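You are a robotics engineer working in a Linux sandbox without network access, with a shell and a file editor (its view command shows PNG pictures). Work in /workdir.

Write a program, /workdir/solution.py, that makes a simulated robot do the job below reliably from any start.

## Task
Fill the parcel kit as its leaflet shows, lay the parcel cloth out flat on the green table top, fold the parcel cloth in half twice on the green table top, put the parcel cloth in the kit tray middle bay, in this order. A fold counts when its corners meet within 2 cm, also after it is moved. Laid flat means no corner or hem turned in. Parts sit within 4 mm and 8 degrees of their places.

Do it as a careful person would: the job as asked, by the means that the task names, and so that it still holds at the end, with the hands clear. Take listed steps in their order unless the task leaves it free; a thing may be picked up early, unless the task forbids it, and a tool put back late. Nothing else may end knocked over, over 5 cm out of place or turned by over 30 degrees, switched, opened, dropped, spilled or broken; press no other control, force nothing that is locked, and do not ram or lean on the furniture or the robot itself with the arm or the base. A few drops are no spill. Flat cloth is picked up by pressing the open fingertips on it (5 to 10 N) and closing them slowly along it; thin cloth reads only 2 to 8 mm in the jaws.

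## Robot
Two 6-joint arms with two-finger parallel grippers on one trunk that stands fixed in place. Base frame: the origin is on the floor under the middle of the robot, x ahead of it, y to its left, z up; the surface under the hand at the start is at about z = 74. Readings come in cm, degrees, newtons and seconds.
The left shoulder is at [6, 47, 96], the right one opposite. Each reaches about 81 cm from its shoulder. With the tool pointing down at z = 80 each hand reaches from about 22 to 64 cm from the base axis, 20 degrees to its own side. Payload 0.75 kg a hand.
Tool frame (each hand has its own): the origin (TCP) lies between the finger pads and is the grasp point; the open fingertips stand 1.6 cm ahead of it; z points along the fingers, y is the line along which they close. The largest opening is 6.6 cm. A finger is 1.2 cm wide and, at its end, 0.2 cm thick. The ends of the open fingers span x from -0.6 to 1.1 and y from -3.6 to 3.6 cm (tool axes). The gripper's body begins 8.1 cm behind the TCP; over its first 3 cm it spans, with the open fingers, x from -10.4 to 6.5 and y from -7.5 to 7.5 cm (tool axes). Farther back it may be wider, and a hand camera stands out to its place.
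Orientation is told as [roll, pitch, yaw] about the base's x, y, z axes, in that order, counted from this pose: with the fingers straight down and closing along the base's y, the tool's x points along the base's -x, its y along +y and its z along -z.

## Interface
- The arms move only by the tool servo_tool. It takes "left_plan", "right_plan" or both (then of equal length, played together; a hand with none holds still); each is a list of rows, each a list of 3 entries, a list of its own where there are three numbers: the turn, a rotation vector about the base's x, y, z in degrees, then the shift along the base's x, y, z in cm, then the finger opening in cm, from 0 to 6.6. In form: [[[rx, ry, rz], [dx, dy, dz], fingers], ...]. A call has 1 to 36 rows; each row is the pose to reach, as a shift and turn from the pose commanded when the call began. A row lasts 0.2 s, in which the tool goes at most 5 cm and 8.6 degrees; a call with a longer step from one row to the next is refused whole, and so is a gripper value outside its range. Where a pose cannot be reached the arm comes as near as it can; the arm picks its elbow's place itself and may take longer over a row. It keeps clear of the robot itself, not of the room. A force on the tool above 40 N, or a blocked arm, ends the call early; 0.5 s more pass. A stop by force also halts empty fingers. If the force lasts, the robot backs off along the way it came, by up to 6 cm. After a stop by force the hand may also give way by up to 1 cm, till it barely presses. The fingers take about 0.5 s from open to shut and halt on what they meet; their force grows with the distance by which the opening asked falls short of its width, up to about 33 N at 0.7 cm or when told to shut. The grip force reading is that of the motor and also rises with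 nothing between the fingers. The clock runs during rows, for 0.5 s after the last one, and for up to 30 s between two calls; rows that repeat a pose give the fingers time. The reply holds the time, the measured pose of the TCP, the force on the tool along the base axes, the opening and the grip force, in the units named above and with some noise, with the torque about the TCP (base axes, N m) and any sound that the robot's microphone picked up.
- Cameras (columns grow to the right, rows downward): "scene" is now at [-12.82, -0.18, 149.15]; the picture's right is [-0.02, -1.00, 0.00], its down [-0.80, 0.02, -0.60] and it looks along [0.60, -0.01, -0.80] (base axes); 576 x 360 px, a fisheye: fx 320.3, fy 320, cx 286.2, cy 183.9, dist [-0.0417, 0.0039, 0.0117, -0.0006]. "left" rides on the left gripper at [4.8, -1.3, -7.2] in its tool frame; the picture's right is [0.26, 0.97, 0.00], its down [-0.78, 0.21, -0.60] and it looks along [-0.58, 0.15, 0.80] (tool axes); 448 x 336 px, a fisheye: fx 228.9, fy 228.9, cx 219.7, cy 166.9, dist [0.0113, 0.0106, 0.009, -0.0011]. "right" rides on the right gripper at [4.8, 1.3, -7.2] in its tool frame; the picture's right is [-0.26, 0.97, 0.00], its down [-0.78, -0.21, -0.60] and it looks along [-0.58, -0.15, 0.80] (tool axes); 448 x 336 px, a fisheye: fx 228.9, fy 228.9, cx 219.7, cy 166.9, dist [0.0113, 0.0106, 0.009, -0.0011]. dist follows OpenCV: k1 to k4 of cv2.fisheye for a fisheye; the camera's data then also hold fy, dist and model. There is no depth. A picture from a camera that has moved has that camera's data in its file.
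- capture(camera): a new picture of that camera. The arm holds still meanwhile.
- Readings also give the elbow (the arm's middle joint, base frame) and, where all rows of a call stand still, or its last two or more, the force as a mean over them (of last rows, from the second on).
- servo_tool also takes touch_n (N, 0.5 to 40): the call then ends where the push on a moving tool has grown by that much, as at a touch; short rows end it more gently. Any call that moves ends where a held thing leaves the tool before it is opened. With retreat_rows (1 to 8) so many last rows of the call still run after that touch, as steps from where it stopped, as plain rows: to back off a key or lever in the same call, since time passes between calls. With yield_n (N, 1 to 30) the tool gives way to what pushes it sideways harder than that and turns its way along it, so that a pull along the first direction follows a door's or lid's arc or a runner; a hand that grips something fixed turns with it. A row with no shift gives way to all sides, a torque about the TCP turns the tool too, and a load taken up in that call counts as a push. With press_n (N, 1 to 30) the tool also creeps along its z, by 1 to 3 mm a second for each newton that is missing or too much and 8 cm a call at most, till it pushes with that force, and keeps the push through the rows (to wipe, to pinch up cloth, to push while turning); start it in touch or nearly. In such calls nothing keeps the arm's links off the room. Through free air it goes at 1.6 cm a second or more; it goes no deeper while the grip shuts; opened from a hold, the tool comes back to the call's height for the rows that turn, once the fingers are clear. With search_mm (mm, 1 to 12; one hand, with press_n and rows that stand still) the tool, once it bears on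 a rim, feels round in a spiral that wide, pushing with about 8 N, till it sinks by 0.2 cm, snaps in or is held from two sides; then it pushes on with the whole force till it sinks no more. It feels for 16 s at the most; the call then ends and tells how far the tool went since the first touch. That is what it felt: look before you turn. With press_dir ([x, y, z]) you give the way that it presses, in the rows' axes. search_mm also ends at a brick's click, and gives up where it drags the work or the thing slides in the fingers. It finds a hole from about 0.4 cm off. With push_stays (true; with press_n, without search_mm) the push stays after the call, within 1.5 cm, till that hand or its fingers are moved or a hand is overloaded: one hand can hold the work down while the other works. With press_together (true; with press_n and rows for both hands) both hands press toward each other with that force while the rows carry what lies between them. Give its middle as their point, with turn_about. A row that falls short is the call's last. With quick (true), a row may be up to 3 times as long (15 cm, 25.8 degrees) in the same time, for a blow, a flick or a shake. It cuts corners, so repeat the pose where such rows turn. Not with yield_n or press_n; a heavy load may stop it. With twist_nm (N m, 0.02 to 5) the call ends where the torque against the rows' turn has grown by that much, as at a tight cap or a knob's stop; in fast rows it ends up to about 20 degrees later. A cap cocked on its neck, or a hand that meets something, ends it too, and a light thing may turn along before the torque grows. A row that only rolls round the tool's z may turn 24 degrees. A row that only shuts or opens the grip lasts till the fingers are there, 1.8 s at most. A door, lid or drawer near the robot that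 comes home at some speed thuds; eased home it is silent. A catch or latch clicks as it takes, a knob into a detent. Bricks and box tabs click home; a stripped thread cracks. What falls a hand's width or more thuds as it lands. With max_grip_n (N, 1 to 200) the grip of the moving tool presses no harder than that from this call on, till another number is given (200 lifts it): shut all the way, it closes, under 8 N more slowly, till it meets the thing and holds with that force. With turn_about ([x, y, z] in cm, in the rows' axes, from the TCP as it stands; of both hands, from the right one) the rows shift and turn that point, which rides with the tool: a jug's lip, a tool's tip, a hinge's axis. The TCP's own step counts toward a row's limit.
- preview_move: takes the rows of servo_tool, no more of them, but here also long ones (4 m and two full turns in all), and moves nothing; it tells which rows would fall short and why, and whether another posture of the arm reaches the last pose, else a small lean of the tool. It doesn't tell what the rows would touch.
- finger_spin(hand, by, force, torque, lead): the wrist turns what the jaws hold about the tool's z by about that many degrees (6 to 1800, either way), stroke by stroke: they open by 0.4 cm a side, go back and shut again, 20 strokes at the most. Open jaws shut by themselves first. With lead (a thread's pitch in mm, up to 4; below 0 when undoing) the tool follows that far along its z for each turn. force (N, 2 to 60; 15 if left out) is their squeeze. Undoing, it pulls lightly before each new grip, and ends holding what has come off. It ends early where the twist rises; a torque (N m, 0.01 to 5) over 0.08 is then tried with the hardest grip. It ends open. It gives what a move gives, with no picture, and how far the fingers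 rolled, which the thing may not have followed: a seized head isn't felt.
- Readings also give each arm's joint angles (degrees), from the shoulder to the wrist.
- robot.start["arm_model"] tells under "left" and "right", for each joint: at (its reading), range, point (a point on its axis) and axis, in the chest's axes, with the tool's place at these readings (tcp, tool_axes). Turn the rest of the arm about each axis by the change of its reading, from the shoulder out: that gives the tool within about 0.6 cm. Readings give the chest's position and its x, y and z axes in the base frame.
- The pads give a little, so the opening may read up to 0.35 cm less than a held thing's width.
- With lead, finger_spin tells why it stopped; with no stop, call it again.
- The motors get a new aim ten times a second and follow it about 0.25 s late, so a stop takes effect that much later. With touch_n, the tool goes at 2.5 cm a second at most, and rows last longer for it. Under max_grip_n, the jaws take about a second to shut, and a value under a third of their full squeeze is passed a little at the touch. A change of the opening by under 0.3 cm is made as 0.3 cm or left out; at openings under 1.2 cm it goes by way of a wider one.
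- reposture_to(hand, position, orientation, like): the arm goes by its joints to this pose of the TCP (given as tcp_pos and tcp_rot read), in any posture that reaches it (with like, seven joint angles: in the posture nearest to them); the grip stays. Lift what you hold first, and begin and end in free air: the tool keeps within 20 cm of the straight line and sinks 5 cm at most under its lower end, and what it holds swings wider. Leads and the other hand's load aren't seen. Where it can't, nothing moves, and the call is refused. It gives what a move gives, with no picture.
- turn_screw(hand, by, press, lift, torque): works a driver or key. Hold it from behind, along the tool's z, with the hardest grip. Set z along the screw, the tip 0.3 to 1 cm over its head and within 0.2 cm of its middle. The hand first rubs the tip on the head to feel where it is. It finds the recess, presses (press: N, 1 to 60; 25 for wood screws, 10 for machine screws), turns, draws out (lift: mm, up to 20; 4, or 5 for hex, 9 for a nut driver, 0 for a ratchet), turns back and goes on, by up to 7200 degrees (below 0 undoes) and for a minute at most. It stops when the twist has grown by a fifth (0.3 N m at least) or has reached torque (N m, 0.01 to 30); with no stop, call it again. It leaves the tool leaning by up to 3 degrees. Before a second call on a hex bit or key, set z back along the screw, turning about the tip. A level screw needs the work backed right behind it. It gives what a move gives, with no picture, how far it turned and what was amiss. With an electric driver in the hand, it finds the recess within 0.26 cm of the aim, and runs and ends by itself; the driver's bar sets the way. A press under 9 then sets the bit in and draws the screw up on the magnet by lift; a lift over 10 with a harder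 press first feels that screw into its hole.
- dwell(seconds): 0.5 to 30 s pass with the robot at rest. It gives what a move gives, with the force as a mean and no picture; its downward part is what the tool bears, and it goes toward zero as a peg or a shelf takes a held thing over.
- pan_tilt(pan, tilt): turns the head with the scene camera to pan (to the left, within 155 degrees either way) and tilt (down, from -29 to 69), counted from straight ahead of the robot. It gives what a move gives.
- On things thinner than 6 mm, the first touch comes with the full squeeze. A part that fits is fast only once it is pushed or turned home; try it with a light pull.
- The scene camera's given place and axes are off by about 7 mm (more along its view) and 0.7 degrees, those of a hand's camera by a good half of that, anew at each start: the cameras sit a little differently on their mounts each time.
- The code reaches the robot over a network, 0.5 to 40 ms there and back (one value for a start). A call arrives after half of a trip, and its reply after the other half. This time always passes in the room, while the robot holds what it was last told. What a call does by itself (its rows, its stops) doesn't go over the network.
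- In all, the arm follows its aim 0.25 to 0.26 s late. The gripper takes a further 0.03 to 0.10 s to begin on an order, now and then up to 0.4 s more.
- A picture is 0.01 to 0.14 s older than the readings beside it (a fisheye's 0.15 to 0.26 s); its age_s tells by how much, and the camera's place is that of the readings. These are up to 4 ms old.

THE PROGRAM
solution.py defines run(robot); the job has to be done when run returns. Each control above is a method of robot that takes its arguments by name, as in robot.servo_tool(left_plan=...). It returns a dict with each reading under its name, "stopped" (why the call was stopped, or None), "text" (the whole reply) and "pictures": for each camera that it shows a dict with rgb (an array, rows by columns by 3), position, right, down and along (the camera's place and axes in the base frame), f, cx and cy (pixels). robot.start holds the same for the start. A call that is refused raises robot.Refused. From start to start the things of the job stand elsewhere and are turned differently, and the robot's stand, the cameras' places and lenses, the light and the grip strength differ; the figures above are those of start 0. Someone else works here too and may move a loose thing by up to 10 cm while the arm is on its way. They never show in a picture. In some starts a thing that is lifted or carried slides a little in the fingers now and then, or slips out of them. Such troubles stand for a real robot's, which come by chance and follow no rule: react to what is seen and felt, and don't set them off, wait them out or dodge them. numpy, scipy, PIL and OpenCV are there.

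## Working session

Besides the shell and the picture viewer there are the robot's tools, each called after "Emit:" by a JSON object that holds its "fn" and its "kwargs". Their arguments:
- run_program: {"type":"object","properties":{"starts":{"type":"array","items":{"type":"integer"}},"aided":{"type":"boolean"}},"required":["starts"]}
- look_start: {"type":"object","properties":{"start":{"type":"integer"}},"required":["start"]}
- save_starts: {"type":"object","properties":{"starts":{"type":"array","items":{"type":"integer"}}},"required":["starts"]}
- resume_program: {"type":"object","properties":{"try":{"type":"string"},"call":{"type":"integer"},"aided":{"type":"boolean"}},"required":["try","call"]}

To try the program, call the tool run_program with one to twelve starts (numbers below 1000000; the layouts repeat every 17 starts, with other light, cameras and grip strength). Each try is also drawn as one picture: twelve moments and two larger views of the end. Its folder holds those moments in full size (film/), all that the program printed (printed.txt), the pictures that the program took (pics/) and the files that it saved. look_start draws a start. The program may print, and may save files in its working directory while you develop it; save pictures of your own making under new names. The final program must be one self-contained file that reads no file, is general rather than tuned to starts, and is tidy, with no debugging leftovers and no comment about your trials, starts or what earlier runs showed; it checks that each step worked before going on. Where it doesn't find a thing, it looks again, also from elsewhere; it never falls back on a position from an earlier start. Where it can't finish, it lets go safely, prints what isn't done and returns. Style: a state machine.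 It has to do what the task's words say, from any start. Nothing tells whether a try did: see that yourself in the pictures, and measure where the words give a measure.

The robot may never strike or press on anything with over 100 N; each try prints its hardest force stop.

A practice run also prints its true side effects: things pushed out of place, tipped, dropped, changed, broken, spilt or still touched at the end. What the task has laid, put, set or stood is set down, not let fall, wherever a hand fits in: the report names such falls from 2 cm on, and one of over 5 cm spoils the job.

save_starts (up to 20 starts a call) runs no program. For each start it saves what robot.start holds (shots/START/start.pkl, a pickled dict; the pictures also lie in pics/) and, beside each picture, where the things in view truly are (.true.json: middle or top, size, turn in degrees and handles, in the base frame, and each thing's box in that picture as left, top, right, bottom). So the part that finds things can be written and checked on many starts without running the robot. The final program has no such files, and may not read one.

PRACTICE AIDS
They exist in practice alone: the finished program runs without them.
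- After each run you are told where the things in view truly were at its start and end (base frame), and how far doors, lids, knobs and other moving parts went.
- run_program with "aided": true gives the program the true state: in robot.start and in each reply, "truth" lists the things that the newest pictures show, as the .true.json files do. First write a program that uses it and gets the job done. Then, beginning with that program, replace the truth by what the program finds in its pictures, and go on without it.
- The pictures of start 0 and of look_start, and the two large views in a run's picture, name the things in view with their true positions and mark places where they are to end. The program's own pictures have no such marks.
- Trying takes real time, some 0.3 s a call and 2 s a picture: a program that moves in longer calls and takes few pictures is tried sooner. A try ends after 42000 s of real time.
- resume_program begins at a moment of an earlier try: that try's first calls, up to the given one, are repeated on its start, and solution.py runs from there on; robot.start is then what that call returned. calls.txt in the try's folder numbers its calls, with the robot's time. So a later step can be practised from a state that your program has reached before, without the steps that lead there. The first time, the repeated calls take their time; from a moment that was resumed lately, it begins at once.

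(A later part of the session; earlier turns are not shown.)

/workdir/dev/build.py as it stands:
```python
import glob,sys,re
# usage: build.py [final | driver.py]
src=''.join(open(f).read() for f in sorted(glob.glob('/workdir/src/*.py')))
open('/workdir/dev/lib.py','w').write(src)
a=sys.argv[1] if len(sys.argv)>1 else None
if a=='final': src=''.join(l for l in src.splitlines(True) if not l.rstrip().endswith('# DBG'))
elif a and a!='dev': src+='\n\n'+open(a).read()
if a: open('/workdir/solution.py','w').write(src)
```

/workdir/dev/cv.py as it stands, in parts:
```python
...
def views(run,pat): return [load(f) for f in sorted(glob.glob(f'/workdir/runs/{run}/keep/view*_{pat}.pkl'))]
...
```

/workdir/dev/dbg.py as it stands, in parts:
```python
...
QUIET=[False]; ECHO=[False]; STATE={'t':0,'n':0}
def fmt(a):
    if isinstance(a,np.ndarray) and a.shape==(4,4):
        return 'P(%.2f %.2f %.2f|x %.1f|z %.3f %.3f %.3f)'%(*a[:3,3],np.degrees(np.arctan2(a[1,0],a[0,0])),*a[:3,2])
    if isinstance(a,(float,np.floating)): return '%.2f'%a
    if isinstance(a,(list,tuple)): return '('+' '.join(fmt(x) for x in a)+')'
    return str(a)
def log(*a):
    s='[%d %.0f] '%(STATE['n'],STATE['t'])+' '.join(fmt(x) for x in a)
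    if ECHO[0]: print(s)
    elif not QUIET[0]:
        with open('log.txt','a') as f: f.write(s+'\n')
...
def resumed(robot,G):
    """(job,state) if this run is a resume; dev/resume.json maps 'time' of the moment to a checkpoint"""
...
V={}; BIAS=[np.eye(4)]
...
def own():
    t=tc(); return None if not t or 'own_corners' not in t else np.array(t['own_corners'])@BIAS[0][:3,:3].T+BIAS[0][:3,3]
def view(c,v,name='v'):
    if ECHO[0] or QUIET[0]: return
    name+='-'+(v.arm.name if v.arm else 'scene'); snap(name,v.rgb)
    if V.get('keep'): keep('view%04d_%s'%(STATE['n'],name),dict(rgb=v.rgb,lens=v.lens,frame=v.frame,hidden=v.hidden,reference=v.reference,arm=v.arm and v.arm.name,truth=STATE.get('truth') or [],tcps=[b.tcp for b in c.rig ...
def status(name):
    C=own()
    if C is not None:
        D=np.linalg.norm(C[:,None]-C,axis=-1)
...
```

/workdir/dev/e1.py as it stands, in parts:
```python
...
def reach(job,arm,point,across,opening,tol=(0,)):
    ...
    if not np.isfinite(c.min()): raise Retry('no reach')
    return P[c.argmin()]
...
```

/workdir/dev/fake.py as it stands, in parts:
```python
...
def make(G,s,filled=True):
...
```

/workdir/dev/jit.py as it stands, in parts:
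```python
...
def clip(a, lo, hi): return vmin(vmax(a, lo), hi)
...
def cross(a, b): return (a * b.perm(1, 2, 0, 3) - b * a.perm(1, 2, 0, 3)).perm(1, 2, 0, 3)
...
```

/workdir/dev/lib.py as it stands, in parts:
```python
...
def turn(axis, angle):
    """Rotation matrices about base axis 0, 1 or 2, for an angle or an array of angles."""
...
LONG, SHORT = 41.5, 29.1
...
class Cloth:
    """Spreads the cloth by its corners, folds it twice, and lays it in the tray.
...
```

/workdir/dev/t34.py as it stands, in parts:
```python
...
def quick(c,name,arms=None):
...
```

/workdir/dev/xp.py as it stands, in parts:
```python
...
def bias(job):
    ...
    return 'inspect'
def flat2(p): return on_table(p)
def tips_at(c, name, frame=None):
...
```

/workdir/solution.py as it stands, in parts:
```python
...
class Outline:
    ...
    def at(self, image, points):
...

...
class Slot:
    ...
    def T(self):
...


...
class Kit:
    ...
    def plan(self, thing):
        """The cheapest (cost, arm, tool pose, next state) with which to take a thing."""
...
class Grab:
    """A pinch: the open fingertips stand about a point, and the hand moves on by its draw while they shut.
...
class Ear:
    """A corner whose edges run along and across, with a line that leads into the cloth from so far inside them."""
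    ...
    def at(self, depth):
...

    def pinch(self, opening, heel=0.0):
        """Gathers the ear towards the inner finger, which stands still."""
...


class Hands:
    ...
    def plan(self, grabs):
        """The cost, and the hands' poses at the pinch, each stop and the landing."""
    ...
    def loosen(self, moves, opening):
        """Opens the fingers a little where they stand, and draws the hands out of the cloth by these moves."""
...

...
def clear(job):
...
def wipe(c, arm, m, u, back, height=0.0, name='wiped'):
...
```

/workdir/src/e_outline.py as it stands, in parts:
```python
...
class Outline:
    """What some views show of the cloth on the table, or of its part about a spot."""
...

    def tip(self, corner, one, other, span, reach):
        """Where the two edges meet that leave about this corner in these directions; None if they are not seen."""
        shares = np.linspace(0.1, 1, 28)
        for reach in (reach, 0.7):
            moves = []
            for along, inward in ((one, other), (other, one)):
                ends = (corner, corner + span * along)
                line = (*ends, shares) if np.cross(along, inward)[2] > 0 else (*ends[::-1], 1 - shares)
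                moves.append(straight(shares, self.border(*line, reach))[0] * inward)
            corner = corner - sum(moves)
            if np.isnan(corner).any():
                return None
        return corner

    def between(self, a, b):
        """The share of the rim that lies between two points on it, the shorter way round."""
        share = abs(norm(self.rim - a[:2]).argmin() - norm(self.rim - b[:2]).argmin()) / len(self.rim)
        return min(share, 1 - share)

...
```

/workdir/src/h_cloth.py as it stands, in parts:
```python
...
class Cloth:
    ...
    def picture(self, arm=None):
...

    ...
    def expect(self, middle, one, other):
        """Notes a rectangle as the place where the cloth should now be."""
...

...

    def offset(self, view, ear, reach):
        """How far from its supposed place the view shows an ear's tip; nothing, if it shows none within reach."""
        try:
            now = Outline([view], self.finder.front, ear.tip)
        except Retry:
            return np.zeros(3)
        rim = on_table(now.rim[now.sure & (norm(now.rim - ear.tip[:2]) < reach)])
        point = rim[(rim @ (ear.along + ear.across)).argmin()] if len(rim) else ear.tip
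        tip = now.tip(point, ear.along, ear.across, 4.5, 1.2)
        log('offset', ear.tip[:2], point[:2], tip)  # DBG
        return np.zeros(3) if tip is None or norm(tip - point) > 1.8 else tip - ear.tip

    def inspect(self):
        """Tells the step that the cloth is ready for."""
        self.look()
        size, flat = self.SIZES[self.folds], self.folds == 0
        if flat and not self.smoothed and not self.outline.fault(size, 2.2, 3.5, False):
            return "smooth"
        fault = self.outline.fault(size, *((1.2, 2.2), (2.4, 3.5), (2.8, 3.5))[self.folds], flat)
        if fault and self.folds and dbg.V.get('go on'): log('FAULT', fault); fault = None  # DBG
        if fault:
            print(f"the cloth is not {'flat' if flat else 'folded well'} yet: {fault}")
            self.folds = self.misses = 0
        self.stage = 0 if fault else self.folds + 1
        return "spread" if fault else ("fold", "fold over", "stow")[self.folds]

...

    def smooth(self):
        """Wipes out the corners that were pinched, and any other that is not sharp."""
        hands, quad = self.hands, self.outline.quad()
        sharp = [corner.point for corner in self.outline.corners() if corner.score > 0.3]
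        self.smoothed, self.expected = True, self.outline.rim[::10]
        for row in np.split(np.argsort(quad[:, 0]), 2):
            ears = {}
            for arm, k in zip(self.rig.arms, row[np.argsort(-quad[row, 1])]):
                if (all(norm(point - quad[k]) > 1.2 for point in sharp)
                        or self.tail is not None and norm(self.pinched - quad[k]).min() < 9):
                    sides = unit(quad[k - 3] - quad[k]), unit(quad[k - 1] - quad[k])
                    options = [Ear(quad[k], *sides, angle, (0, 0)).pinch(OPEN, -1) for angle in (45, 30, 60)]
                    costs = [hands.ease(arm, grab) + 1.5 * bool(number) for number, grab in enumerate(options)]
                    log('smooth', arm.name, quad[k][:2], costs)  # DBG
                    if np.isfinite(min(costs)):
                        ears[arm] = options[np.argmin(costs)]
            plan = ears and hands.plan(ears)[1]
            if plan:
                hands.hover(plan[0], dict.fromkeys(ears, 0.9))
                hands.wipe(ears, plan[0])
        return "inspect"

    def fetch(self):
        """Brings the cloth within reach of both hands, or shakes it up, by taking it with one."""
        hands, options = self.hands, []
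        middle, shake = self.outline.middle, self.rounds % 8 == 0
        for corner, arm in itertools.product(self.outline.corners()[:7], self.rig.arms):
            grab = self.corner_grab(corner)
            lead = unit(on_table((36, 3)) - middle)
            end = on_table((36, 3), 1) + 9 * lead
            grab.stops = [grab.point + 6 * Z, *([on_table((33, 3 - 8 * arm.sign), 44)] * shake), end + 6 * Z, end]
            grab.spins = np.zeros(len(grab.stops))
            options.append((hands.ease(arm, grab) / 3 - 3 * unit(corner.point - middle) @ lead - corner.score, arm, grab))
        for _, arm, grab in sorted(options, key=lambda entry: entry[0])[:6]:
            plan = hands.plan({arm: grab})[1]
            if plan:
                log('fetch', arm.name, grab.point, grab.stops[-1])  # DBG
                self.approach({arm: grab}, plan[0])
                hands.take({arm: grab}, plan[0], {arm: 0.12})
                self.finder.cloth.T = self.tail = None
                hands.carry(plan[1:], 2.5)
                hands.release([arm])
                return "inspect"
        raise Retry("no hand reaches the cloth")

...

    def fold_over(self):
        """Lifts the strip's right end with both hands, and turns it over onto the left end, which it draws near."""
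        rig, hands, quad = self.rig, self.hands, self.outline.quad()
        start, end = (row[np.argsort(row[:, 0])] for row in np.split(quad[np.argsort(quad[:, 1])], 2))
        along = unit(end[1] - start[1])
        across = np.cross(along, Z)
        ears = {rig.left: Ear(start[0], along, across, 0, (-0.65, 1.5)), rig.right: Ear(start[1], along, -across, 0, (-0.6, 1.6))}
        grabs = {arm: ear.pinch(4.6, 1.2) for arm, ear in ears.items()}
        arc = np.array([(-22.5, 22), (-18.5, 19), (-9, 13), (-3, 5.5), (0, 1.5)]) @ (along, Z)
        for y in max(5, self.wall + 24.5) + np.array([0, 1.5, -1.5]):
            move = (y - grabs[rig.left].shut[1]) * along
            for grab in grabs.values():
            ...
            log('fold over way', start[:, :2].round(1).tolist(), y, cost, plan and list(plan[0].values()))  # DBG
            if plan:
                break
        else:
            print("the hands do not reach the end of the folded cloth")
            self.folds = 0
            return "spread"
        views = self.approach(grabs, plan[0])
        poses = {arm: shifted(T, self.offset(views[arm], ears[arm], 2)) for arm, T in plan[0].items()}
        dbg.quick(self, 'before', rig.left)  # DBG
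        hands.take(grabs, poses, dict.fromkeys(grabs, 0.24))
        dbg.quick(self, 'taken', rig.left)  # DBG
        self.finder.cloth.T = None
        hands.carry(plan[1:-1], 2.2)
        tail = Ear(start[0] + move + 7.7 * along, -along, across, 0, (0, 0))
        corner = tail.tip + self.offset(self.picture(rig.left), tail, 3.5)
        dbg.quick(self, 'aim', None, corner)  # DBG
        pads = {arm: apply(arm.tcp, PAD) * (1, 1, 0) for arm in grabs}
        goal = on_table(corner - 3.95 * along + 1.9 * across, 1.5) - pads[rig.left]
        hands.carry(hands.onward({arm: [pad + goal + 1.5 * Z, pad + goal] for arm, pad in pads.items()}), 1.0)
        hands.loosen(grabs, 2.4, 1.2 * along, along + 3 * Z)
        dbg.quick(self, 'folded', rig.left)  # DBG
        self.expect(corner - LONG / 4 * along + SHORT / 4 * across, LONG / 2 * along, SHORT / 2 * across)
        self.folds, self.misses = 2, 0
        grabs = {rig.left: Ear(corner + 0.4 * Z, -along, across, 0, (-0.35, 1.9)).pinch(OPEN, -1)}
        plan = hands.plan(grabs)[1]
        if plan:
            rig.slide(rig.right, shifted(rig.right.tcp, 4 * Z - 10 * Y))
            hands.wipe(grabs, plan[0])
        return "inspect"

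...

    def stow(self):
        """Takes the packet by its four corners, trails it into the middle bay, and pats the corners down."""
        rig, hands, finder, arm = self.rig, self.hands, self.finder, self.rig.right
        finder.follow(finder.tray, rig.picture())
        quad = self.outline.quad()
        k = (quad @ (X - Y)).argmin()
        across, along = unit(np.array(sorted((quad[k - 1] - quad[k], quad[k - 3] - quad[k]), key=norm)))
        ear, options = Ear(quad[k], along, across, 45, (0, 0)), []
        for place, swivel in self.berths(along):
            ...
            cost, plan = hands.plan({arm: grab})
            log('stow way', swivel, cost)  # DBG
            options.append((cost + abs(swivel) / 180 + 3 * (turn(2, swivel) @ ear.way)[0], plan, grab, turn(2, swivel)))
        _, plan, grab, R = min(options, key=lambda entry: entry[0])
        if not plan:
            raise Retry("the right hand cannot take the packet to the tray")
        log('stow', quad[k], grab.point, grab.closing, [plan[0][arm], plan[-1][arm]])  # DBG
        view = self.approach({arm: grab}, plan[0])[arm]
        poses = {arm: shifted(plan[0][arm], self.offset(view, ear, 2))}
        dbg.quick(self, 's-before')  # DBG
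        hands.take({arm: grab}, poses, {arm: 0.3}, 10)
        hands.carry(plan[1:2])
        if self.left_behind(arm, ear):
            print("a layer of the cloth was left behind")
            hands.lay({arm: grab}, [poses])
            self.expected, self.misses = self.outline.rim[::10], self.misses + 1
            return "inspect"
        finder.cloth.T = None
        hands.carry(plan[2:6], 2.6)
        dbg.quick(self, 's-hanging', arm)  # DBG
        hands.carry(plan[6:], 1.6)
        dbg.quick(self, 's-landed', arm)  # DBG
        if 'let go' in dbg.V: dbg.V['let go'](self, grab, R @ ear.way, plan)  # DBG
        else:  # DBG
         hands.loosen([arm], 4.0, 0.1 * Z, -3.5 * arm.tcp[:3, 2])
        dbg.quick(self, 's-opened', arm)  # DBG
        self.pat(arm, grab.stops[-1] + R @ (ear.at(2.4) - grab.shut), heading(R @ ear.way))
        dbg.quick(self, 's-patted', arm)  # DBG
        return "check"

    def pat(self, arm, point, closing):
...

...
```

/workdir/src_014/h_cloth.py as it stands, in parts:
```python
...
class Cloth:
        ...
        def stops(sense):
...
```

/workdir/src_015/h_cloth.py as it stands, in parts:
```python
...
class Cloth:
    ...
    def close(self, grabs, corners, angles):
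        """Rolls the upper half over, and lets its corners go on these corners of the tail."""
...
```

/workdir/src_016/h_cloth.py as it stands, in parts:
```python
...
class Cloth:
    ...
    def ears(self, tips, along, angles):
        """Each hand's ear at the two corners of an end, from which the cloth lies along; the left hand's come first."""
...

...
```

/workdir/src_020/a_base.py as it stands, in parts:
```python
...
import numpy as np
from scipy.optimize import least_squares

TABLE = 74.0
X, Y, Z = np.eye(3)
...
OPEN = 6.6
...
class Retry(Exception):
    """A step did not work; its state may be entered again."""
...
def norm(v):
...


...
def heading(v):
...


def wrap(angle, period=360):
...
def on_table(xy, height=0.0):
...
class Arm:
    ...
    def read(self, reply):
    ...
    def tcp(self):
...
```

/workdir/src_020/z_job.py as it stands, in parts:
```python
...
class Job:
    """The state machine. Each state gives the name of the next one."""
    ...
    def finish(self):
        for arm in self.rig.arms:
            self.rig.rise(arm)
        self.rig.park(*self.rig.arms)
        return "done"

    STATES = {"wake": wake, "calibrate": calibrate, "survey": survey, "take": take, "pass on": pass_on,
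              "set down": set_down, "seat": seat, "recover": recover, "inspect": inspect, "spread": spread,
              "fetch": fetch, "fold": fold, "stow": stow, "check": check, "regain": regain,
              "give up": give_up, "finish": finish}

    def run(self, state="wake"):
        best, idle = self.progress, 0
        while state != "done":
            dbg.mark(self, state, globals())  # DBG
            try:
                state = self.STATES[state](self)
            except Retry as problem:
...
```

```bash
cd /workdir && python3 - <<'EOF'
p='/workdir/src/a_base.py'; s=open(p).read()
s=s.replace("from scipy.optimize import least_squares\n","from scipy.optimize import least_squares\nfrom scipy.special import expit\n"); open(p,'w').write(s)
p='/workdir/src/h_cloth.py'; s=open(p).read()
s=s.replace("""        if 'let go' in dbg.V: dbg.V['let go'](self, grab, R @ ear.way, plan)  # DBG
        else:  # DBG
         hands.loosen([arm], 4.0, 0.1 * Z, -3.5 * arm.tcp[:3, 2])
""","""        if 'let go' in dbg.V: return dbg.V['let go'](self, grab, R @ ear.way, grab.stops[-1] + R @ (ear.tip - grab.shut))  # DBG
        hands.loosen([arm], 4.0, 0.1 * Z, -3.5 * arm.tcp[:3, 2])
""")
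s=s.replace("self.pat(arm, grab.stops[-1] + R @ (ear.at(2.4) - grab.shut),","self.pat(arm, grab.stops[-1] + R @ (ear.at(2.4) - grab.shut) - 0.3 * Z,")
s=s.replace("dbg.quick(self, 'before', rig.left)","dbg.quick(self, 'before')")
s=s.replace("angle, (0, 0)).pinch(OPEN, -1)","angle, (0, 0)).pinch(OPEN, -3)").replace("(-0.35, 1.9)).pinch(OPEN, -1)","(-0.35, 1.9)).pinch(OPEN, -2)")
open(p,'w').write(s)
p='/workdir/src/z_job.py'; s=open(p).read()
s=s.replace('''    def fetch(self):''','''    def smooth(self):
        return self.cloth.smooth()

    def fetch(self):''').replace('''    def stow(self):''','''    def fold_over(self):
        return self.cloth.fold_over()

    def stow(self):''').replace('''"fetch": fetch, "fold": fold, "stow": stow, "check": check, "regain": regain,
              "give up": give_up, "finish": finish}''','''"smooth": smooth, "fetch": fetch, "fold": fold, "fold over": fold_over, "stow": stow,
              "check": check, "regain": regain, "give up": give_up, "finish": finish}''')
open(p,'w').write(s)
p='/workdir/dev/dbg.py'; s=open(p).read()
s+='''def quick(c,name,arm=None,corner=None):
    "perhaps one hand picture, and the true tips"
    if not V.get('quick'): return
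    if arm: view(c,c.rig.picture(arm),name)
    C=own(); nm=np.linalg.norm
    if C is None: return
    D=nm(C[:,None]-C,axis=-1); H=nm(C[:,None,:2]-C[:,:2],axis=-1); P=np.array([.25,0,1.6])
    near=[(a.name[0],k,t.round(1).tolist()) for a in c.rig.arms for k in range(4) for t in [a.tcp[:3,:3].T@(C[k]-a.tcp[:3,3])-P] if nm(t)<8 and a.width<3]
    log('XP',name,'spread %.1f (3d %.1f)'%(H.max(),D.max()),'rel',(C-np.r_[C[:,:2].mean(0),74]).round(1).tolist(),'mean',C.mean(0)[:2],*(['corner',corner[:2]] if corner is not None else []),*(['tool',near,[a.width for a in c.rig.arms]] if near else []))
    return H.max()
'''
open(p,'w').write(s)
EOF
python3 - <<'EOF'
xp=open('/workdir/dev/xp.py').read()
head=xp[:xp.index('def flat2')]
open('/workdir/dev/e10.py','w').write(head+'''
def ticket():
    "a number that no other start of this run has drawn"
    d = '/workdir/dev/tickets/' + os.path.basename(os.getcwd())[:3]; os.makedirs(d, exist_ok=True)
    for k in range(99):
        try: os.close(os.open(f'{d}/{k}', os.O_CREAT | os.O_EXCL)); return k
        except FileExistsError: pass
def variant(name):
    for k in ('grab', 'dress', 'let go'): dbg.V.pop(k, None)
    log('XP VARIANT', name)
    if name == 'vee':
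        dbg.V['grab'] = lambda ear: Ear(ear.tip, ear.along, ear.across, 45, (1.45, 1.45)).pinch(OPEN, 1)
        def dress(grab, way): grab.stops[-1] += 0.5 * Z
        def go(c, grab, way, tip):
            arm = c.rig.right; c.hands.loosen([arm], 2.2, 0.8 * Z, -3.5 * arm.tcp[:3, 2]); dbg.quick(c, 's-opened', arm)
            c.pat(arm, grab.stops[-1] - 0.8 * Z, heading(way) + 90); dbg.quick(c, 's-patted', arm); return 'check'
        dbg.V.update({'dress': dress, 'let go': go})
    if name == 'abut':
        dbg.V['grab'] = lambda ear: Ear(ear.tip, ear.along, ear.across, 42, (-0.1, -0.1)).pinch(4.4, 3)
        def dress(grab, way):
            grab.stops[-1] += 0.7 * Z; grab.leans = 25 * np.cross(Z, -way) * np.r_[np.zeros(7), 0.2, 0.5, 0.8, 1, 1, 1][:, None]
        def go(c, grab, way, tip):
            arm = c.rig.right; c.hands.loosen([arm], 2.4, 0.4 * Z - 0.5 * way, -3.5 * arm.tcp[:3, 2]); dbg.quick(c, 's-opened', arm)
            G = {arm: Grab(tip - 1.0 * Z + 3.6 * way, heading(way), OPEN, 3.3 * way, heel=-5)}; plan = c.hands.plan(G)[1]
            if plan: c.hands.wipe(G, plan[0]); dbg.quick(c, 's-wiped', arm)
            return 'check'
        dbg.V.update({'dress': dress, 'let go': go})
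KINDS = ('across', 'vee', 'abut')
def stow(job):
    c = job.cloth
    if not hasattr(c, 'ticket'): c.ticket, c.trials = ticket(), 0
    spread = dbg.quick(c, 'packet') or 0; variant(KINDS[(c.ticket + c.trials) % 3]); c.trials += 1
    if c.trials > 2 or spread > 3.0 or time.time() - T0 > 60 * (CAP - 12): return c.stow()
    place = on_table((36, -2 + max(0, c.wall + 22)), 0.2); c.berths = lambda along: [(place, wrap(-90 - heading(along)))]
    try: n = c.stow()
    finally: del c.berths
    if n == 'check': c.expect(place, 16 * X, 22 * Y)
    return 'inspect'
def give_up(job):
    if not job.kit.slot or not job.calibrated: return job.give_up()
    job.give_up(); log('KIT SKIPPED')
    for t in job.finder.parts + [job.finder.black, job.finder.pink]:
        if t.placed: t.middle_kept = True
    return 'clear'
CAP = 125
def run(robot):
    global T0
    if (again := dbg.resumed(robot, globals())): job, state = again
    else: job, state = Job(robot), 'wake'
    T0 = time.time(); dbg.V.update({'quick': 1, 'keep': 1, 'go on': 1, 'true behind': 1})
    def wrap_state(name, f):
        def g(job):
            if time.time() - T0 > 60 * CAP and name not in ('finish', 'check', 'stow') or name == 'spread' and time.time() - T0 > 60 * (CAP - 25):
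                log('TIME UP'); dbg.status('end'); return 'done'
            try:
                n = f(job); log('did', name, 'min', (time.time() - T0) / 60)
                if name == 'survey': bias(job)
                return n
            except Retry:
                if name == 'check': log('XP failed', traceback.format_exc()[-200:]); return 'finish'
                raise
            except Exception as e:
                log('EXCEPTION', traceback.format_exc()); raise Retry('EXCEPTION ' + repr(e)[:80])
        return g
    Job.STATES = {k: wrap_state(k, f) for k, f in (Job.STATES | {'clear': clear, 'stow': stow, 'give up': give_up}).items()}
    Job.PATIENCE = {'kit': 14, 'cloth': 30}; job.run(state); log('REAL MIN', (time.time() - T0) / 60, 'cpu', time.process_time())
''')
EOF
python3 dev/build.py dev/e10.py && python3 -m pyflakes solution.py 2>/dev/null | head; cat dev/t34.py; cat dev/ck.py
```

```text
# e9 primitives on a real checkpoint with a stand-in robot: t34.py RUN ck_fold ck_stow
import sys,time,os,json; sys.path.insert(0,'/workdir/dev')
import dbg,numpy as np
from scipy.spatial.transform import Rotation as Ro
G={'__name__':'x'}; exec(compile(open('/workdir/solution.py').read(),'/workdir/solution.py','exec'),G); globals().update({k:v for k,v in G.items() if k[0]!='_'})
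dbg.ECHO[0]=False; dbg.QUIET[0]=True; L=[]; G['log']=lambda *a: L.append(a); dbg.status=dbg.shots=lambda *a: None
class Fake:
    class Refused(Exception): pass
    t=0
    def reply(s):
        r=dict(time=s.t,stopped=None,text='')
        for n,T in s.T.items(): r[n+'_tcp_pos']=T[:3,3].tolist(); r[n+'_tcp_rot']=Ro.from_matrix(T[:3,:3]@DOWN).as_euler('xyz',True).tolist(); r[n+'_gripper_width']=max(s.w[n],.45); r[n+'_contact_force']=[0,0,0]
        return r
    def servo_tool(s,left_plan=None,right_plan=None,**o):
        for n,p in (('left',left_plan),('right',right_plan)):
            if p: s.T[n]=pose(s.T[n][:3,3]+p[-1][1],rot(p[-1][0])@s.T[n][:3,:3]); s.w[n]=p[-1][2]
        s.t+=.5+.2*len(left_plan or right_plan); return s.reply()
    def dwell(s,seconds): s.t+=seconds; return s.reply()
def load(run,n):
    R=Fake(); job=dbg.restore(f'/workdir/runs/{run}/keep/ck%04d.pkl'%n,R,G)[0]; R.T={a.name:a.fk(a.q) for a in job.rig.arms}; R.w={a.name:6.6 for a in job.rig.arms}
    for a in job.rig.arms: a.command=a.fk(a.q); a.trail=np.zeros_like(a.trail); a.learn=lambda *x: None
    c=job.cloth; c.approach=lambda grabs,poses: c.hands.hover({arm: shifted(T, -grabs[arm].draw) for arm, T in poses.items()},{arm: grab.opening for arm, grab in grabs.items()})
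    return job
def step(job,f):
    t0,r0=time.process_time(),job.rig.robot.t
    try: n=f(job)
    except Retry as e: n='RETRY '+str(e)
    except TypeError as e: n='ERR '+str(e)
    r='%s %.0fcpu %.0fs %s'%(n,time.process_time()-t0,job.rig.robot.t-r0,[dbg.fmt(a)[:230] for a in L if a[0].endswith('way') or a[0] in ('wipe','XP stow')][-4:]); L.clear(); return r
def quick(c,name,arms=None):
    D=dbg.own().copy(); D[:,1]=8; D[:]=D if name!='stowed' else apply(c.finder.tray.T,(9.9,6.9,-2)); return D
G['quick']=quick
for v in json.load(open('/workdir/dev/queue.json')):
    dbg.V.clear(); dbg.V.update(v); print('==',v,flush=True)
    print(' fold2',step(load(sys.argv[1],int(sys.argv[2])),G['fold2']))
    if v.get('stow'): print(' stow',step(load('019_start71',276),G['stow']))
# load a checkpoint offline: job=load('009_start15',36)
import sys,pickle,json,glob,time; sys.path.insert(0,'/workdir/dev')
import dbg; dbg.QUIET[0]=True
import lib; from lib import *
from PIL import Image
from cam import mont
class R:
    class Refused(Exception): pass
def load(run,n):
    fs=sorted(glob.glob(f'/workdir/runs/{run}/keep/ck*.pkl')); f=[f for f in fs if int(f[-8:-4])<=n][-1]
    return dbg.restore(f,R(),vars(lib))[0]
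def shot(job,run,name):
    """the program's picture pics/NAME as a view"""
    p=json.load(open(f'/workdir/runs/{run}/pics/{name}.json')); p['rgb']=np.array(Image.open(f'/workdir/runs/{run}/pics/{name}.png').convert('RGB')); return p
def view_at(run,n,width=6.6,job=None):
    d=f'/workdir/runs/{run}'; caps=[int(l.split()[0]) for l in open(d+'/calls.txt') if ' capture' in l]
    pics=[f.split('/')[-1][:-4] for f in sorted(glob.glob(d+'/pics/*.png')) if '/000_' not in f]
    job=job or load(run,n-1); name=pics[caps.index(n)]; p=shot(job,run,name)
    if 'scene' in name: return job,View(p,job.rig.calibration.scene if job.rig.calibration else camera_pose(p),job.rig.reference)
    a=getattr(job.rig,name[4:]); m0=job.rig.calibration.mounts[job.rig.arms.index(a)]
    st=pickle.load(open(f'/workdir/shots/{int(run.split("start")[1])}/start.pkl','rb')); a0=Arm(a.name,st)
    off=pos(camera_pose(st['pictures'][a.name]))-pos(a0.fk(a0.q)@m0)
    a.q=a.ik(shifted(camera_pose(p),-off)@inv(m0))[0]
    v=View(p,a.tcp@a.mount,job.rig.reference); v.arm=a; v.hide_fingers(a.tcp,width); return job,v
```

```bash
cd /workdir && cat > dev/t39.py <<'EOF'
# corner offsets on the kept views of 018-020
import sys; sys.path.insert(0,'/workdir/dev')
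import cv; from cv import *
import lib,types
lib.log=lambda *a: None
c=Cloth.__new__(Cloth); c.finder=types.SimpleNamespace(front=17.9); rng=np.random.default_rng(0)
for run in ('018_start71','019_start71','020_start71'):
    for pat,k,al,ac in (('v-left',0,Y,X),('aim-left',0,-Y,X),('v-right',-1,-Y,X)):
        v=views(run,pat)[k]; C=v.C
        C=C[np.argsort(C[:,1])[:2]] if al[1]>0 else C[np.argsort(C[:,1])[2:]] if 'aim' in pat else C
        env=on_table((C[:,0].min(),(C[:,1].min() if al[1]>0 else C[:,1].max())))
        out=[]
        for e in ((0,0),(1,1),(-1,1),(-1,-1),(1,-1),(0,2.5),(0,-2.5)):
            ear=Ear(env+np.r_[e,0],al,ac,0,(0,0)); o=c.offset(v,ear,3.5 if 'aim' in pat else 2); out.append((ear.tip+o-env)[:2].round(2).tolist() if o.any() else None)
        print(run,pat,out)
    v=views(run,'v-right')[0]; g=on_table((42.3,-9.5)); print('crease',[(g+np.r_[e,0]+c.offset(v,Ear(g+np.r_[e,0],Y,-X,0,(0,0)),2))[:2].round(2).tolist() for e in ((0,0),(1,1),(-1,-1))])
EOF
python3 dev/t39.py
cat > dev/t22.py <<'EOF'
# the cloth states on the kinematic stand-in with a drawn cloth
import sys,time,os; sys.path.insert(0,'/workdir/dev')
import fake,dbg
G={'__name__':'x'}; exec(compile(open('/workdir/solution.py').read(),'/workdir/solution.py','exec'),G); globals().update({k:v for k,v in G.items() if k[0]!='_'})
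dbg.ECHO[0]=False; dbg.QUIET[0]=True; L=[]
G['log']=lambda *a: L.append(a)
def tilts(Ts): return [round(float(np.degrees(np.arccos(-T[2,2])))) for T in Ts or []]
def rect(m,a,b): return np.array([m+s*a/2+t*b/2 for s,t in ((1,1),(1,-1),(-1,-1),(-1,1))])
def step(job,st):
    t0,r0=time.process_time(),job.rig.robot.t
    try: n=job.STATES[st](job)
    except Retry as e: n='RETRY '+str(e)
    return '%s>%s %.0fcpu %.0fs'%(st,n,time.process_time()-t0,job.rig.robot.t-r0)
def got(k,f): 
    r=[f(a) for a in L if a[0]==k]; return dbg.fmt(r)
for s in eval(sys.argv[1]):
    job=fake.make(G,s); R=job.rig.robot; c=job.cloth; print('==',s,'front',job.finder.front,'board %.1f wall %.1f'%(c.board,c.wall),flush=True)
    c.hands.stretch=lambda p:[37,25,41.5,18][s%4] if 'spans' in sys.argv else 36.8
    c.left_behind=lambda *a: False
    f=job.finder.front; least=f+(1.3 if f<20 else 2.5); near=np.clip(c.board-SHORT-4.4,least,max(23,least))
    if 'heap' in sys.argv:
        t=next(t for t in R.truth if t['name']=='parcel cloth'); P=np.array(t['corners']+t['own_corners'])[:,:2]; R.poly=cv2.convexHull(np.float32(P))[:,0]
        step(job,'inspect'); print(step(job,'spread'),got('lay',lambda a:(a[1:8],tilts(a[8])))); L.clear()
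    Rz=turn(2,float(s%5-2)*1.5); R.poly=rect(on_table((near+SHORT/2,9.3)),Rz@X*SHORT,Rz@Y*LONG); c.expect(R.poly.mean(0),X*SHORT,Y*LONG); c.tail=X; c.pinched=R.poly; c.spans=[36]
    if 'again' in sys.argv:
        c.pinched=R.poly[2:]; step(job,'inspect'); print(step(job,'spread'),got('lay',lambda a:(a[1:8],tilts(a[8])))); L.clear()
    if 'smooth' in sys.argv:
        print(step(job,'inspect'),step(job,'smooth'),got('smooth',lambda a:(a[1][0],a[2][0],np.round(a[3],1)))); L.clear()
    if 'fold' in sys.argv:
        c.smoothed=True; step(job,'inspect'); print(' ',step(job,'fold'),got('fold way',lambda a:(a[2],a[3])),end=' '); t=[a[2] for a in L if a[0]=='fold way'][-1]; L.clear()
        R.poly=rect(on_table(t)+(SHORT/4-.8)*X,15*X,42.3*Y); step(job,'inspect'); print(step(job,'fold over'),got('fold over way',lambda a:(a[2],a[3],tilts(a[4]))),end=' '); L.clear()
        if c.folds!=2: continue
        R.poly=rect(on_table(c.expected.mean(0)),15.6*X,21*Y)
        for kind in G.get('KINDS',[0]) if 'kinds' in sys.argv else [0]:
            if kind: G['variant'](kind)
            step(job,'inspect'); print(step(job,'stow'),got('stow way',lambda a:a[2]),got('stow',lambda a:tilts(a[4])),step(job,'check')[:12]); L.clear(); c.expect(R.poly.mean(0),16*X,21*Y)
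EOF
(timeout 550 python3 dev/t22.py "range(0,17,2)" smooth fold > /tmp/a.txt 2>&1 &  timeout 550 python3 dev/t22.py "range(1,17,2)" smooth fold > /tmp/b.txt 2>&1; wait); cat /tmp/a.txt /tmp/b.txt | cut -c1-330
```

```text
018_start71 v-left [[0.08, -0.12], [0.09, -0.12], [0.08, -0.12], [0.08, -0.12], [0.09, -0.12], [0.09, -0.09], None]
018_start71 aim-left [[0.11, -0.71], [0.15, -0.65], None, None, [0.15, -0.63], None, None]
018_start71 v-right [None, None, None, None, None, None, None]
crease [[42.03, -10.62], [42.03, -10.62], [42.03, -10.62]]
019_start71 v-left [[-0.07, -0.11], [-0.06, -0.11], [-0.07, -0.11], [-0.07, -0.11], [-0.06, -0.1], [-0.06, -0.19], None]
019_start71 aim-left [[0.12, 0.06], [0.11, 0.05], [0.13, 0.06], [0.12, 0.06], [0.11, 0.05], [0.09, 0.13], [0.12, 0.08]]
019_start71 v-right [[0.17, -0.18], [0.16, -0.18], None, [0.17, -0.18], [0.16, -0.18], None, [0.17, -0.14]]
crease [[41.99, -10.62], [41.99, -10.62], [41.99, -10.62]]
020_start71 v-left [[-0.05, -0.12], [-0.04, -0.12], [-0.05, -0.12], [-0.05, -0.12], [-0.04, -0.12], [-0.05, -0.21], None]
020_start71 aim-left [[0.08, 0.17], [0.1, 0.21], [0.08, 0.17], [0.07, 0.2], [0.1, 0.21], [0.09, -0.74], [0.09, -0.19]]
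020_start71 v-right [[-0.07, -0.44], [-0.06, -0.44], None, [-0.06, -0.45], [-0.07, -0.45], None, [-0.06, -0.45]]
crease [[42.03, -10.62], [42.03, -10.62], [42.03, -10.62]]
== 0 front 17.9 board 52.2 wall -17.4
inspect>smooth 2cpu 11s smooth>inspect 1cpu 36s ((l 20.28 [2.1 3.5 4.6]) (r 18.09 [inf inf inf]) (l 49.41 [0.5 1.9 2.1]) (r 47.18 [0.1 1.7 1.5]))
  fold>inspect 1cpu 25s (([28.5 13.5] 1.46)) fold over>inspect 2cpu 44s ((7.10 3.60 (24 4))) stow>check 1cpu 44s (2.48 2.74) ((12 0)) check>RETRY 
== 2 front 17.9 board 51.8 wall -22.4
inspect>smooth 1cpu 8s smooth>inspect 1cpu 33s ((l 19.20 [5.1 7.3 8.1]) (r 19.18 [5.  7.7 7.2]) (l 48.42 [0.5 2.  2.1]) (r 48.41 [0.5 1.8 1.9]))
  fold>inspect 1cpu 25s (([28.5 13.5] 1.72)) fold over>inspect 2cpu 45s ((5.00 3.55 (24 4))) stow>check 1cpu 44s (1.80 1.90) ((8 0)) check>RETRY 
== 4 front 22.0 board 58.9 wall -37.4
inspect>smooth 1cpu 6s smooth>inspect 1cpu 31s ((l 23.37 [0.2 1.7 1.7]) (r 25.59 [0.1 1.7 1.6]) (l 52.51 [0.4 1.8 1.9]) (r 54.67 [0.6 2.4 1.9]))
  fold>inspect 1cpu 26s (([28.5 13.5] 1.62)) fold over>inspect 2cpu 47s ((5.00 5.02 (24 12))) stow>check 1cpu 46s (1.98 1.68) ((8 0)) check>RETRY 
== 6 front 22.0 board 62.0 wall -27.4
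inspect>smooth 1cpu 6s smooth>inspect 1cpu 31s ((l 24.97 [0.1 1.6 1.7]) (r 23.86 [0.2 1.7 1.7]) (l 54.18 [0.3 1.8 1.9]) (r 53.12 [0.4 2.2 1.8]))
  fold>inspect 1cpu 26s (([28.5 13.5] 1.59)) fold over>inspect 3cpu 45s ((5.00 3.53 (24 4))) stow>check 1cpu 45s (1.86 1.82) ((8 0)) check>RETRY 
== 8 front 22.0 board 53.8 wall -27.4
inspect>smooth 2cpu 12s smooth>inspect 1cpu 31s ((l 23.87 [0.2 1.8 1.6]) (r 24.98 [0.1 1.7 1.6]) (l 53.09 [0.3 1.8 2.1]) (r 54.21 [0.5 2.4 1.9]))
  fold>inspect 1cpu 26s (([28.5 13.5] 0.90)) fold over>inspect 2cpu 45s ((5.00 4.14 (24 12))) stow>check 1cpu 44s (1.88 1.56) ((8 0)) check>RETRY 
== 10 front 17.9 board 56.1 wall -22.4
inspect>smooth 1cpu 6s smooth>inspect 1cpu 33s ((l 23.57 [0.2 1.6 1.7]) (r 21.34 [1.4 3.4 2.5]) (l 52.79 [0.4 1.8 1.9]) (r 50.61 [0.5 1.8 1.9]))
  fold>inspect 1cpu 26s (([28.5 13.5] 1.66)) fold over>inspect 2cpu 45s ((5.00 3.55 (24 4))) stow>check 1cpu 44s (1.80 1.90) ((8 0)) check>RETRY 
== 12 front 22.0 board 61.6 wall -27.4
inspect>smooth 1cpu 6s smooth>inspect 1cpu 31s ((l 24.36 [0.1 1.6 1.7]) (r 24.38 [0.1 1.7 1.6]) (l 53.70 [0.3 1.8 1.9]) (r 53.71 [0.5 2.3 1.8]))
  fold>inspect 1cpu 26s (([28.5 13.5] 1.59)) fold over>inspect 2cpu 45s ((5.00 4.13 (24 12))) stow>check 1cpu 44s (1.89 1.56) ((8 0)) check>RETRY 
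== 14 front 22.0 board 58.0 wall -27.4
inspect>smooth 1cpu 6s smooth>inspect 1cpu 31s ((l 23.39 [0.3 1.7 1.8]) (r 25.55 [0.1 1.7 1.6]) (l 52.52 [0.4 1.8 1.9]) (r 54.69 [0.6 2.4 1.9]))
  fold>inspect 1cpu 26s (([28.5 13.5] 1.59)) fold over>inspect 2cpu 45s ((5.00 4.15 (24 12))) stow>check 1cpu 45s (1.87 1.83) ((8 0)) check>RETRY 
== 16 front 22.0 board 60.0 wall -27.4
inspect>smooth 1cpu 6s smooth>inspect 1cpu 31s ((l 24.97 [0.1 1.6 1.7]) (r 23.87 [0.2 1.7 1.7]) (l 54.21 [0.3 1.8 1.9]) (r 53.08 [0.4 2.2 1.8]))
  fold>inspect 1cpu 26s (([28.5 13.5] 1.59)) fold over>inspect 2cpu 45s ((5.00 4.14 (24 12))) stow>check 1cpu 44s (1.88 1.56) ((8 0)) check>RETRY 
== 1 front 22.0 board 59.6 wall -27.4
inspect>smooth 1cpu 6s smooth>inspect 1cpu 31s ((l 24.98 [0.1 1.6 1.7]) (r 23.88 [0.1 1.6 1.6]) (l 54.20 [0.3 1.8 1.9]) (r 53.09 [0.4 2.2 1.8]))
  fold>inspect 1cpu 26s (([28.5 13.5] 1.59)) fold over>inspect 2cpu 45s ((5.00 4.17 (24 12))) stow>check 1cpu 45s (1.86 1.82) ((8 0)) check>RETRY 
== 3 front 17.9 board 52.9 wall -32.4
inspect>smooth 1cpu 6s smooth>inspect 1cpu 36s ((l 18.78 [inf inf inf]) (r 19.89 [2.9 5.3 4.4]) (l 48.01 [0.  1.6 1.6]) (r 49.00 [0.5 2.  1.9]))
  fold>inspect 1cpu 25s (([28.5 13.5] 1.73)) fold over>inspect 2cpu 45s ((5.00 4.14 (24 12))) stow>check 2cpu 45s (1.96 1.46) ((8 0)) check>RETRY 
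== 5 front 17.9 board 47.8 wall -32.4
inspect>smooth 2cpu 11s smooth>inspect 1cpu 36s ((l 20.30 [2.4 3.7 4.8]) (r 18.06 [inf inf inf]) (l 49.42 [inf 5.1 inf]) (r 47.18 [0.3 2.1 1.5]))
  fold>inspect 1cpu 25s (([28.5 13.5] 0.97)) fold over>inspect 2cpu 45s ((5.00 4.64 (28 4))) stow>check 1cpu 45s (1.97 1.46) ((8 0)) check>RETRY 
== 7 front 17.9 board 57.3 wall -22.4
inspect>smooth 1cpu 6s smooth>inspect 1cpu 31s ((l 22.86 [0.4 1.8 2. ]) (r 22.83 [0.5 2.1 1.9]) (l 52.20 [0.4 1.8 2. ]) (r 52.19 [0.4 2.2 1.8]))
  fold>inspect 1cpu 26s (([28.5 13.5] 1.64)) fold over>inspect 2cpu 46s ((5.00 5.08 (24 12))) stow>check 1cpu 44s (1.83 1.64) ((8 0)) check>RETRY 
== 9 front 22.0 board 58.3 wall -27.4
inspect>smooth 1cpu 6s smooth>inspect 1cpu 31s ((l 23.37 [0.3 1.7 1.8]) (r 25.57 [0.1 1.7 1.6]) (l 52.50 [0.4 1.8 1.9]) (r 54.69 [0.6 2.4 1.9]))
  fold>inspect 1cpu 26s (([28.5 13.5] 1.59)) fold over>inspect 2cpu 45s ((5.00 3.53 (24 4))) stow>check 1cpu 44s (1.88 1.56) ((8 0)) check>RETRY 
== 11 front 17.9 board 52.2 wall -27.4
inspect>smooth 1cpu 6s smooth>inspect 1cpu 36s ((l 19.68 [3.5 5.1 6. ]) (r 18.58 [inf inf inf]) (l 48.94 [0.5 2.  2.1]) (r 47.82 [0.1 1.7 1.5]))
  fold>inspect 1cpu 25s (([28.5 13.5] 1.73)) fold over>inspect 2cpu 47s ((5.00 5.00 (24 12))) stow>check 1cpu 44s (1.91 1.55) ((8 0)) check>RETRY 
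== 13 front 17.9 board 53.1 wall -32.4
inspect>smooth 1cpu 6s smooth>inspect 1cpu 33s ((l 18.97 [5.7 inf inf]) (r 20.09 [2.5 5.  3.9]) (l 48.22 [0.5 2.  2.1]) (r 49.32 [0.5 2.  1.9]))
  fold>inspect 1cpu 25s (([28.5 13.5] 1.73)) fold over>inspect 2cpu 45s ((5.00 4.14 (24 12))) stow>check 1cpu 45s (1.97 1.46) ((8 0)) check>RETRY 
== 15 front 17.9 board 58.5 wall -32.4
inspect>smooth 1cpu 6s smooth>inspect 1cpu 33s ((l 24.07 [0.1 1.6 1.7]) (r 21.86 [1.  2.8 2.2]) (l 53.18 [0.3 1.8 1.9]) (r 51.01 [0.4 1.9 1.8]))
  fold>inspect 1cpu 26s (([28.5 13.5] 1.64)) fold over>inspect 2cpu 45s ((5.00 4.16 (24 12))) stow>check 1cpu 45s (1.94 1.72) ((8 0)) check>RETRY 
```

```bash
cd /workdir && python3 - <<'EOF'
p='/workdir/src/h_cloth.py'; s=open(p).read()
a=s.index("    def offset(self, view, ear, reach):"); b=s.index("    def inspect(self):")
s=s[:a]+'''    def offset(self, view, ear, reach):
        """How far from an ear's supposed tip the view shows its outermost edges to meet; nothing, if not within reach."""
        try:
            now = Outline([view], self.finder.front, ear.tip)
        except Retry:
            return np.zeros(3)
        axes = np.array([ear.along, ear.across])
        rim, tip = (on_table(now.rim[now.sure]) - ear.tip) @ axes.T, np.zeros(2)
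        for radius in (reach + 3, 4.5):
            near = rim[norm(rim - tip) < radius]
            if len(near) < 20:
                return np.zeros(3)
            tip = np.percentile(near, 10, axis=0)
        log('offset', ear.tip[:2], tip, len(near), norm(near - tip).min())  # DBG
        return tip @ axes * (norm(tip) < reach and norm(near - tip).min() < 1.8)

'''+s[b:]
s=s.replace("self.offset(views[arm], ears[arm], 2)","self.offset(views[arm], ears[arm], 2.5)").replace("self.offset(view, ear, 2)","self.offset(view, ear, 2.5)").replace("tail, 3.5)","tail, 4)")
open(p,'w').write(s)
EOF
python3 dev/build.py dev/e10.py; sed -i 's/3.5 if .aim. in pat else 2)/4 if "aim" in pat else 2.5)/' dev/t39.py; python3 dev/t39.py; grep -n "\.tip(" src/*.py
(timeout 550 python3 dev/t22.py "range(0,8)" heap again spans > /tmp/a.txt 2>&1 &  timeout 550 python3 dev/t22.py "[0,1,5]" fold kinds > /tmp/b.txt 2>&1; wait); cat /tmp/a.txt /tmp/b.txt | cut -c1-330
```

```text
018_start71 v-left [[0.01, 0.0], [0.02, 0.0], [0.01, 0.0], [0.01, 0.0], [0.02, 0.0], [0.01, 0.1], None]
018_start71 aim-left [[0.11, 0.2], [0.2, 0.2], [0.11, 0.2], [0.11, 0.2], [0.2, 0.2], [0.11, 0.28], [0.11, 0.28]]
018_start71 v-right [None, None, None, None, None, None, None]
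crease [[42.1, -10.5], [43.3, -8.5], [42.1, -10.5]]
019_start71 v-left [[0.01, 0.0], [-0.0, 0.0], [0.01, 0.0], [0.01, 0.0], [-0.0, 0.0], None, [0.01, -0.1]]
019_start71 aim-left [[0.24, 0.2], [0.2, 0.2], [0.24, 0.2], [0.24, 0.2], [0.2, 0.2], [0.24, 0.1], [0.24, 0.1]]
019_start71 v-right [[0.23, -0.2], [0.2, -0.2], [0.23, -0.2], [0.23, -0.2], [0.2, -0.2], None, [0.23, -0.1]]
crease [[41.9, -10.5], [43.3, -8.5], [41.9, -10.5]]
020_start71 v-left [[0.01, 0.0], [-0.0, 0.0], [0.01, 0.0], [0.01, 0.0], [-0.0, 0.0], None, [0.01, -0.1]]
020_start71 aim-left [[0.15, 0.18], [0.2, 0.2], [0.15, 0.18], [0.15, 0.19], [0.2, 0.19], [0.15, 0.1], [0.15, 0.1]]
020_start71 v-right [[0.03, -0.29], [0.03, -0.3], [0.03, -0.31], [0.03, -0.29], [0.03, -0.3], None, [0.03, -0.3]]
crease [[42.1, -10.5], [43.3, -8.5], [42.1, -10.5]]
== 0 front 17.9 board 52.2 wall -17.4
the cloth is not flat yet: it measures 25.6 by 20.7 cm
spread>inspect 3cpu 38s (((37 1.00 19.20 26.10 True 0 0) (32 32)))
spread>inspect 4cpu 34s (((37 -1.00 19.20 26.10 True 0 0) (0 0)))
== 1 front 22.0 board 59.6 wall -27.4
the cloth is not flat yet: it measures 24.1 by 16.5 cm
spread>inspect 5cpu 40s (((25 1.00 24.50 34.00 True 0 0) (4 4)))
spread>inspect 4cpu 38s (((25 -1.00 24.50 38.50 True 0 0) (0 20)))
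== 2 front 17.9 board 51.8 wall -22.4
the cloth is not flat yet: it measures 19.2 by 17.5 cm
spread>inspect 4cpu 38s (((41.50 1.00 20.75 23.00 True 0 0) (28 28)))
spread>inspect 4cpu 34s (((41.50 -1.00 20.75 23.00 True 0 0) (0 0)))
== 3 front 17.9 board 52.9 wall -32.4
the cloth is not flat yet: it measures 26.3 by 22.2 cm
spread>inspect 7cpu 40s (((18 1.00 19.36 38.50 True 3.50 -2.50) (8 12)))
spread>inspect 3cpu 39s (((18 -1.00 19.36 38.50 True 0 0) (4 12)))
== 4 front 22.0 board 58.9 wall -37.4
the cloth is not flat yet: it measures 24.2 by 19.1 cm
spread>inspect 3cpu 36s (((37 1.00 24.50 26.10 True 0 0) (4 4)))
spread>inspect 3cpu 35s (((37 -1.00 24.50 26.10 True 0 0) (0 8)))
== 5 front 17.9 board 47.8 wall -32.4
the cloth is not flat yet: it measures 23.6 by 17.7 cm
spread>inspect 4cpu 40s (((25 1.00 19.20 37.00 True 0 0) (32 32)))
spread>inspect 4cpu 39s (((25 -1.00 19.20 38.50 True 0 0) (4 16)))
== 6 front 22.0 board 62.0 wall -27.4
the cloth is not flat yet: it measures 22.5 by 18.9 cm
spread>inspect 3cpu 37s (((41.50 1.00 26.05 23.00 True 0 0) (0 4)))
spread>inspect 4cpu 34s (((41.50 -1.00 26.05 23.00 True 0 0) (0 0)))
== 7 front 17.9 board 57.3 wall -22.4
the cloth is not flat yet: it measures 25.0 by 19.7 cm
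spread>inspect 4cpu 40s (((18 1.00 23.00 37.50 True 0 -2.50) (12 8)))
spread>inspect 3cpu 39s (((18 -1.00 23.00 38.50 True 0 0) (0 24)))
== 0 front 17.9 board 52.2 wall -17.4
  fold>inspect 1cpu 25s (([28.5 13.5] 1.48)) fold over>inspect 2cpu 44s ((7.10 3.60 (24 4))) stow>check 2cpu 44s (2.48 2.74) ((12 0)) check>RETRY 
stow>check 1cpu 45s (2.97 1.59) ((12 0)) check>RETRY 
stow>check 2cpu 47s (2.60 3.55) ((16 16)) check>RETRY 
== 1 front 22.0 board 59.6 wall -27.4
  fold>inspect 1cpu 26s (([28.5 13.5] 1.39)) fold over>inspect 3cpu 45s ((5.00 4.17 (24 12))) stow>check 1cpu 45s (1.86 1.82) ((8 0)) check>RETRY 
stow>check 1cpu 46s (2.87 1.59) ((8 0)) check>RETRY 
stow>check 1cpu 47s (2.23 2.25) ((3 16)) check>RETRY 
== 5 front 17.9 board 47.8 wall -32.4
  fold>inspect 1cpu 25s (([28.5 13.5] 0.98)) fold over>inspect 2cpu 45s ((5.00 4.64 (28 4))) stow>check 1cpu 45s (1.97 1.46) ((8 0)) check>RETRY 
stow>check 2cpu 46s (2.75 1.24) ((8 0)) check>RETRY 
stow>check 1cpu 48s (3.54 1.87) ((12 16)) check>RETRY 
```

```bash
cd /workdir && python3 - <<'EOF'
p='/workdir/src/e_outline.py'; s=open(p).read()
a=s.index("    def tip(self, corner"); b=s.index("    def between(self")
open(p,'w').write(s[:a]+s[b:])
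EOF
python3 dev/build.py dev/e10.py; head -20 dev/t23.py; timeout 400 python3 dev/t23.py "[3]" 2>&1 | tail -22 | cut -c1-200
```

```text
# the kit states on the kinematic stand-in (perception stubbed)
import sys,time; sys.path.insert(0,'/workdir/dev')
import fake,dbg,lib; from lib import *
G=vars(lib); dbg.ECHO[0]=False; dbg.QUIET[0]=True; L=[]
lib.log=lambda *a: L.append(a)
for s in eval(sys.argv[1]):
    job=fake.make(G,s,False); kit=job.kit; lib.holds=lambda a,sh: True
    real_sight,real_shows,real_spot=kit.sight_host,kit.shows,kit.spot
    def guard(f,keep):
        def g(*a):
            saved=[(t,None if t.T is None else t.T.copy()) for t in job.rig.things]
            try: f(*a)
            except Retry as e: pass
            for t,T in saved: t.T=T
            return True
        return g
    kit.sight_host=guard(real_sight,0); kit.shows=guard(real_shows,0); kit.spot=guard(real_spot,0); job.finder.refresh=lambda v:None
    def insp(arm):
        arm.load.T=arm.tcp@arm.held; v=job.rig.picture(arm); v.hide(apply(arm.load.T,arm.load.shape.skin),5); return v
    kit.inspect=insp
3 ['take 1', 'pass on 1', 'seat 1', 'take 2', 'pass on 1', 'seat 1', 'take 0', 'seat 0', 'take 1', 'set down 0', 'take 1', 'seat 0', 'take 0', 'seat 0'] ['([-4  7  6] 1.12 16.81)', '([-4 -4  6] 1.66 1
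```

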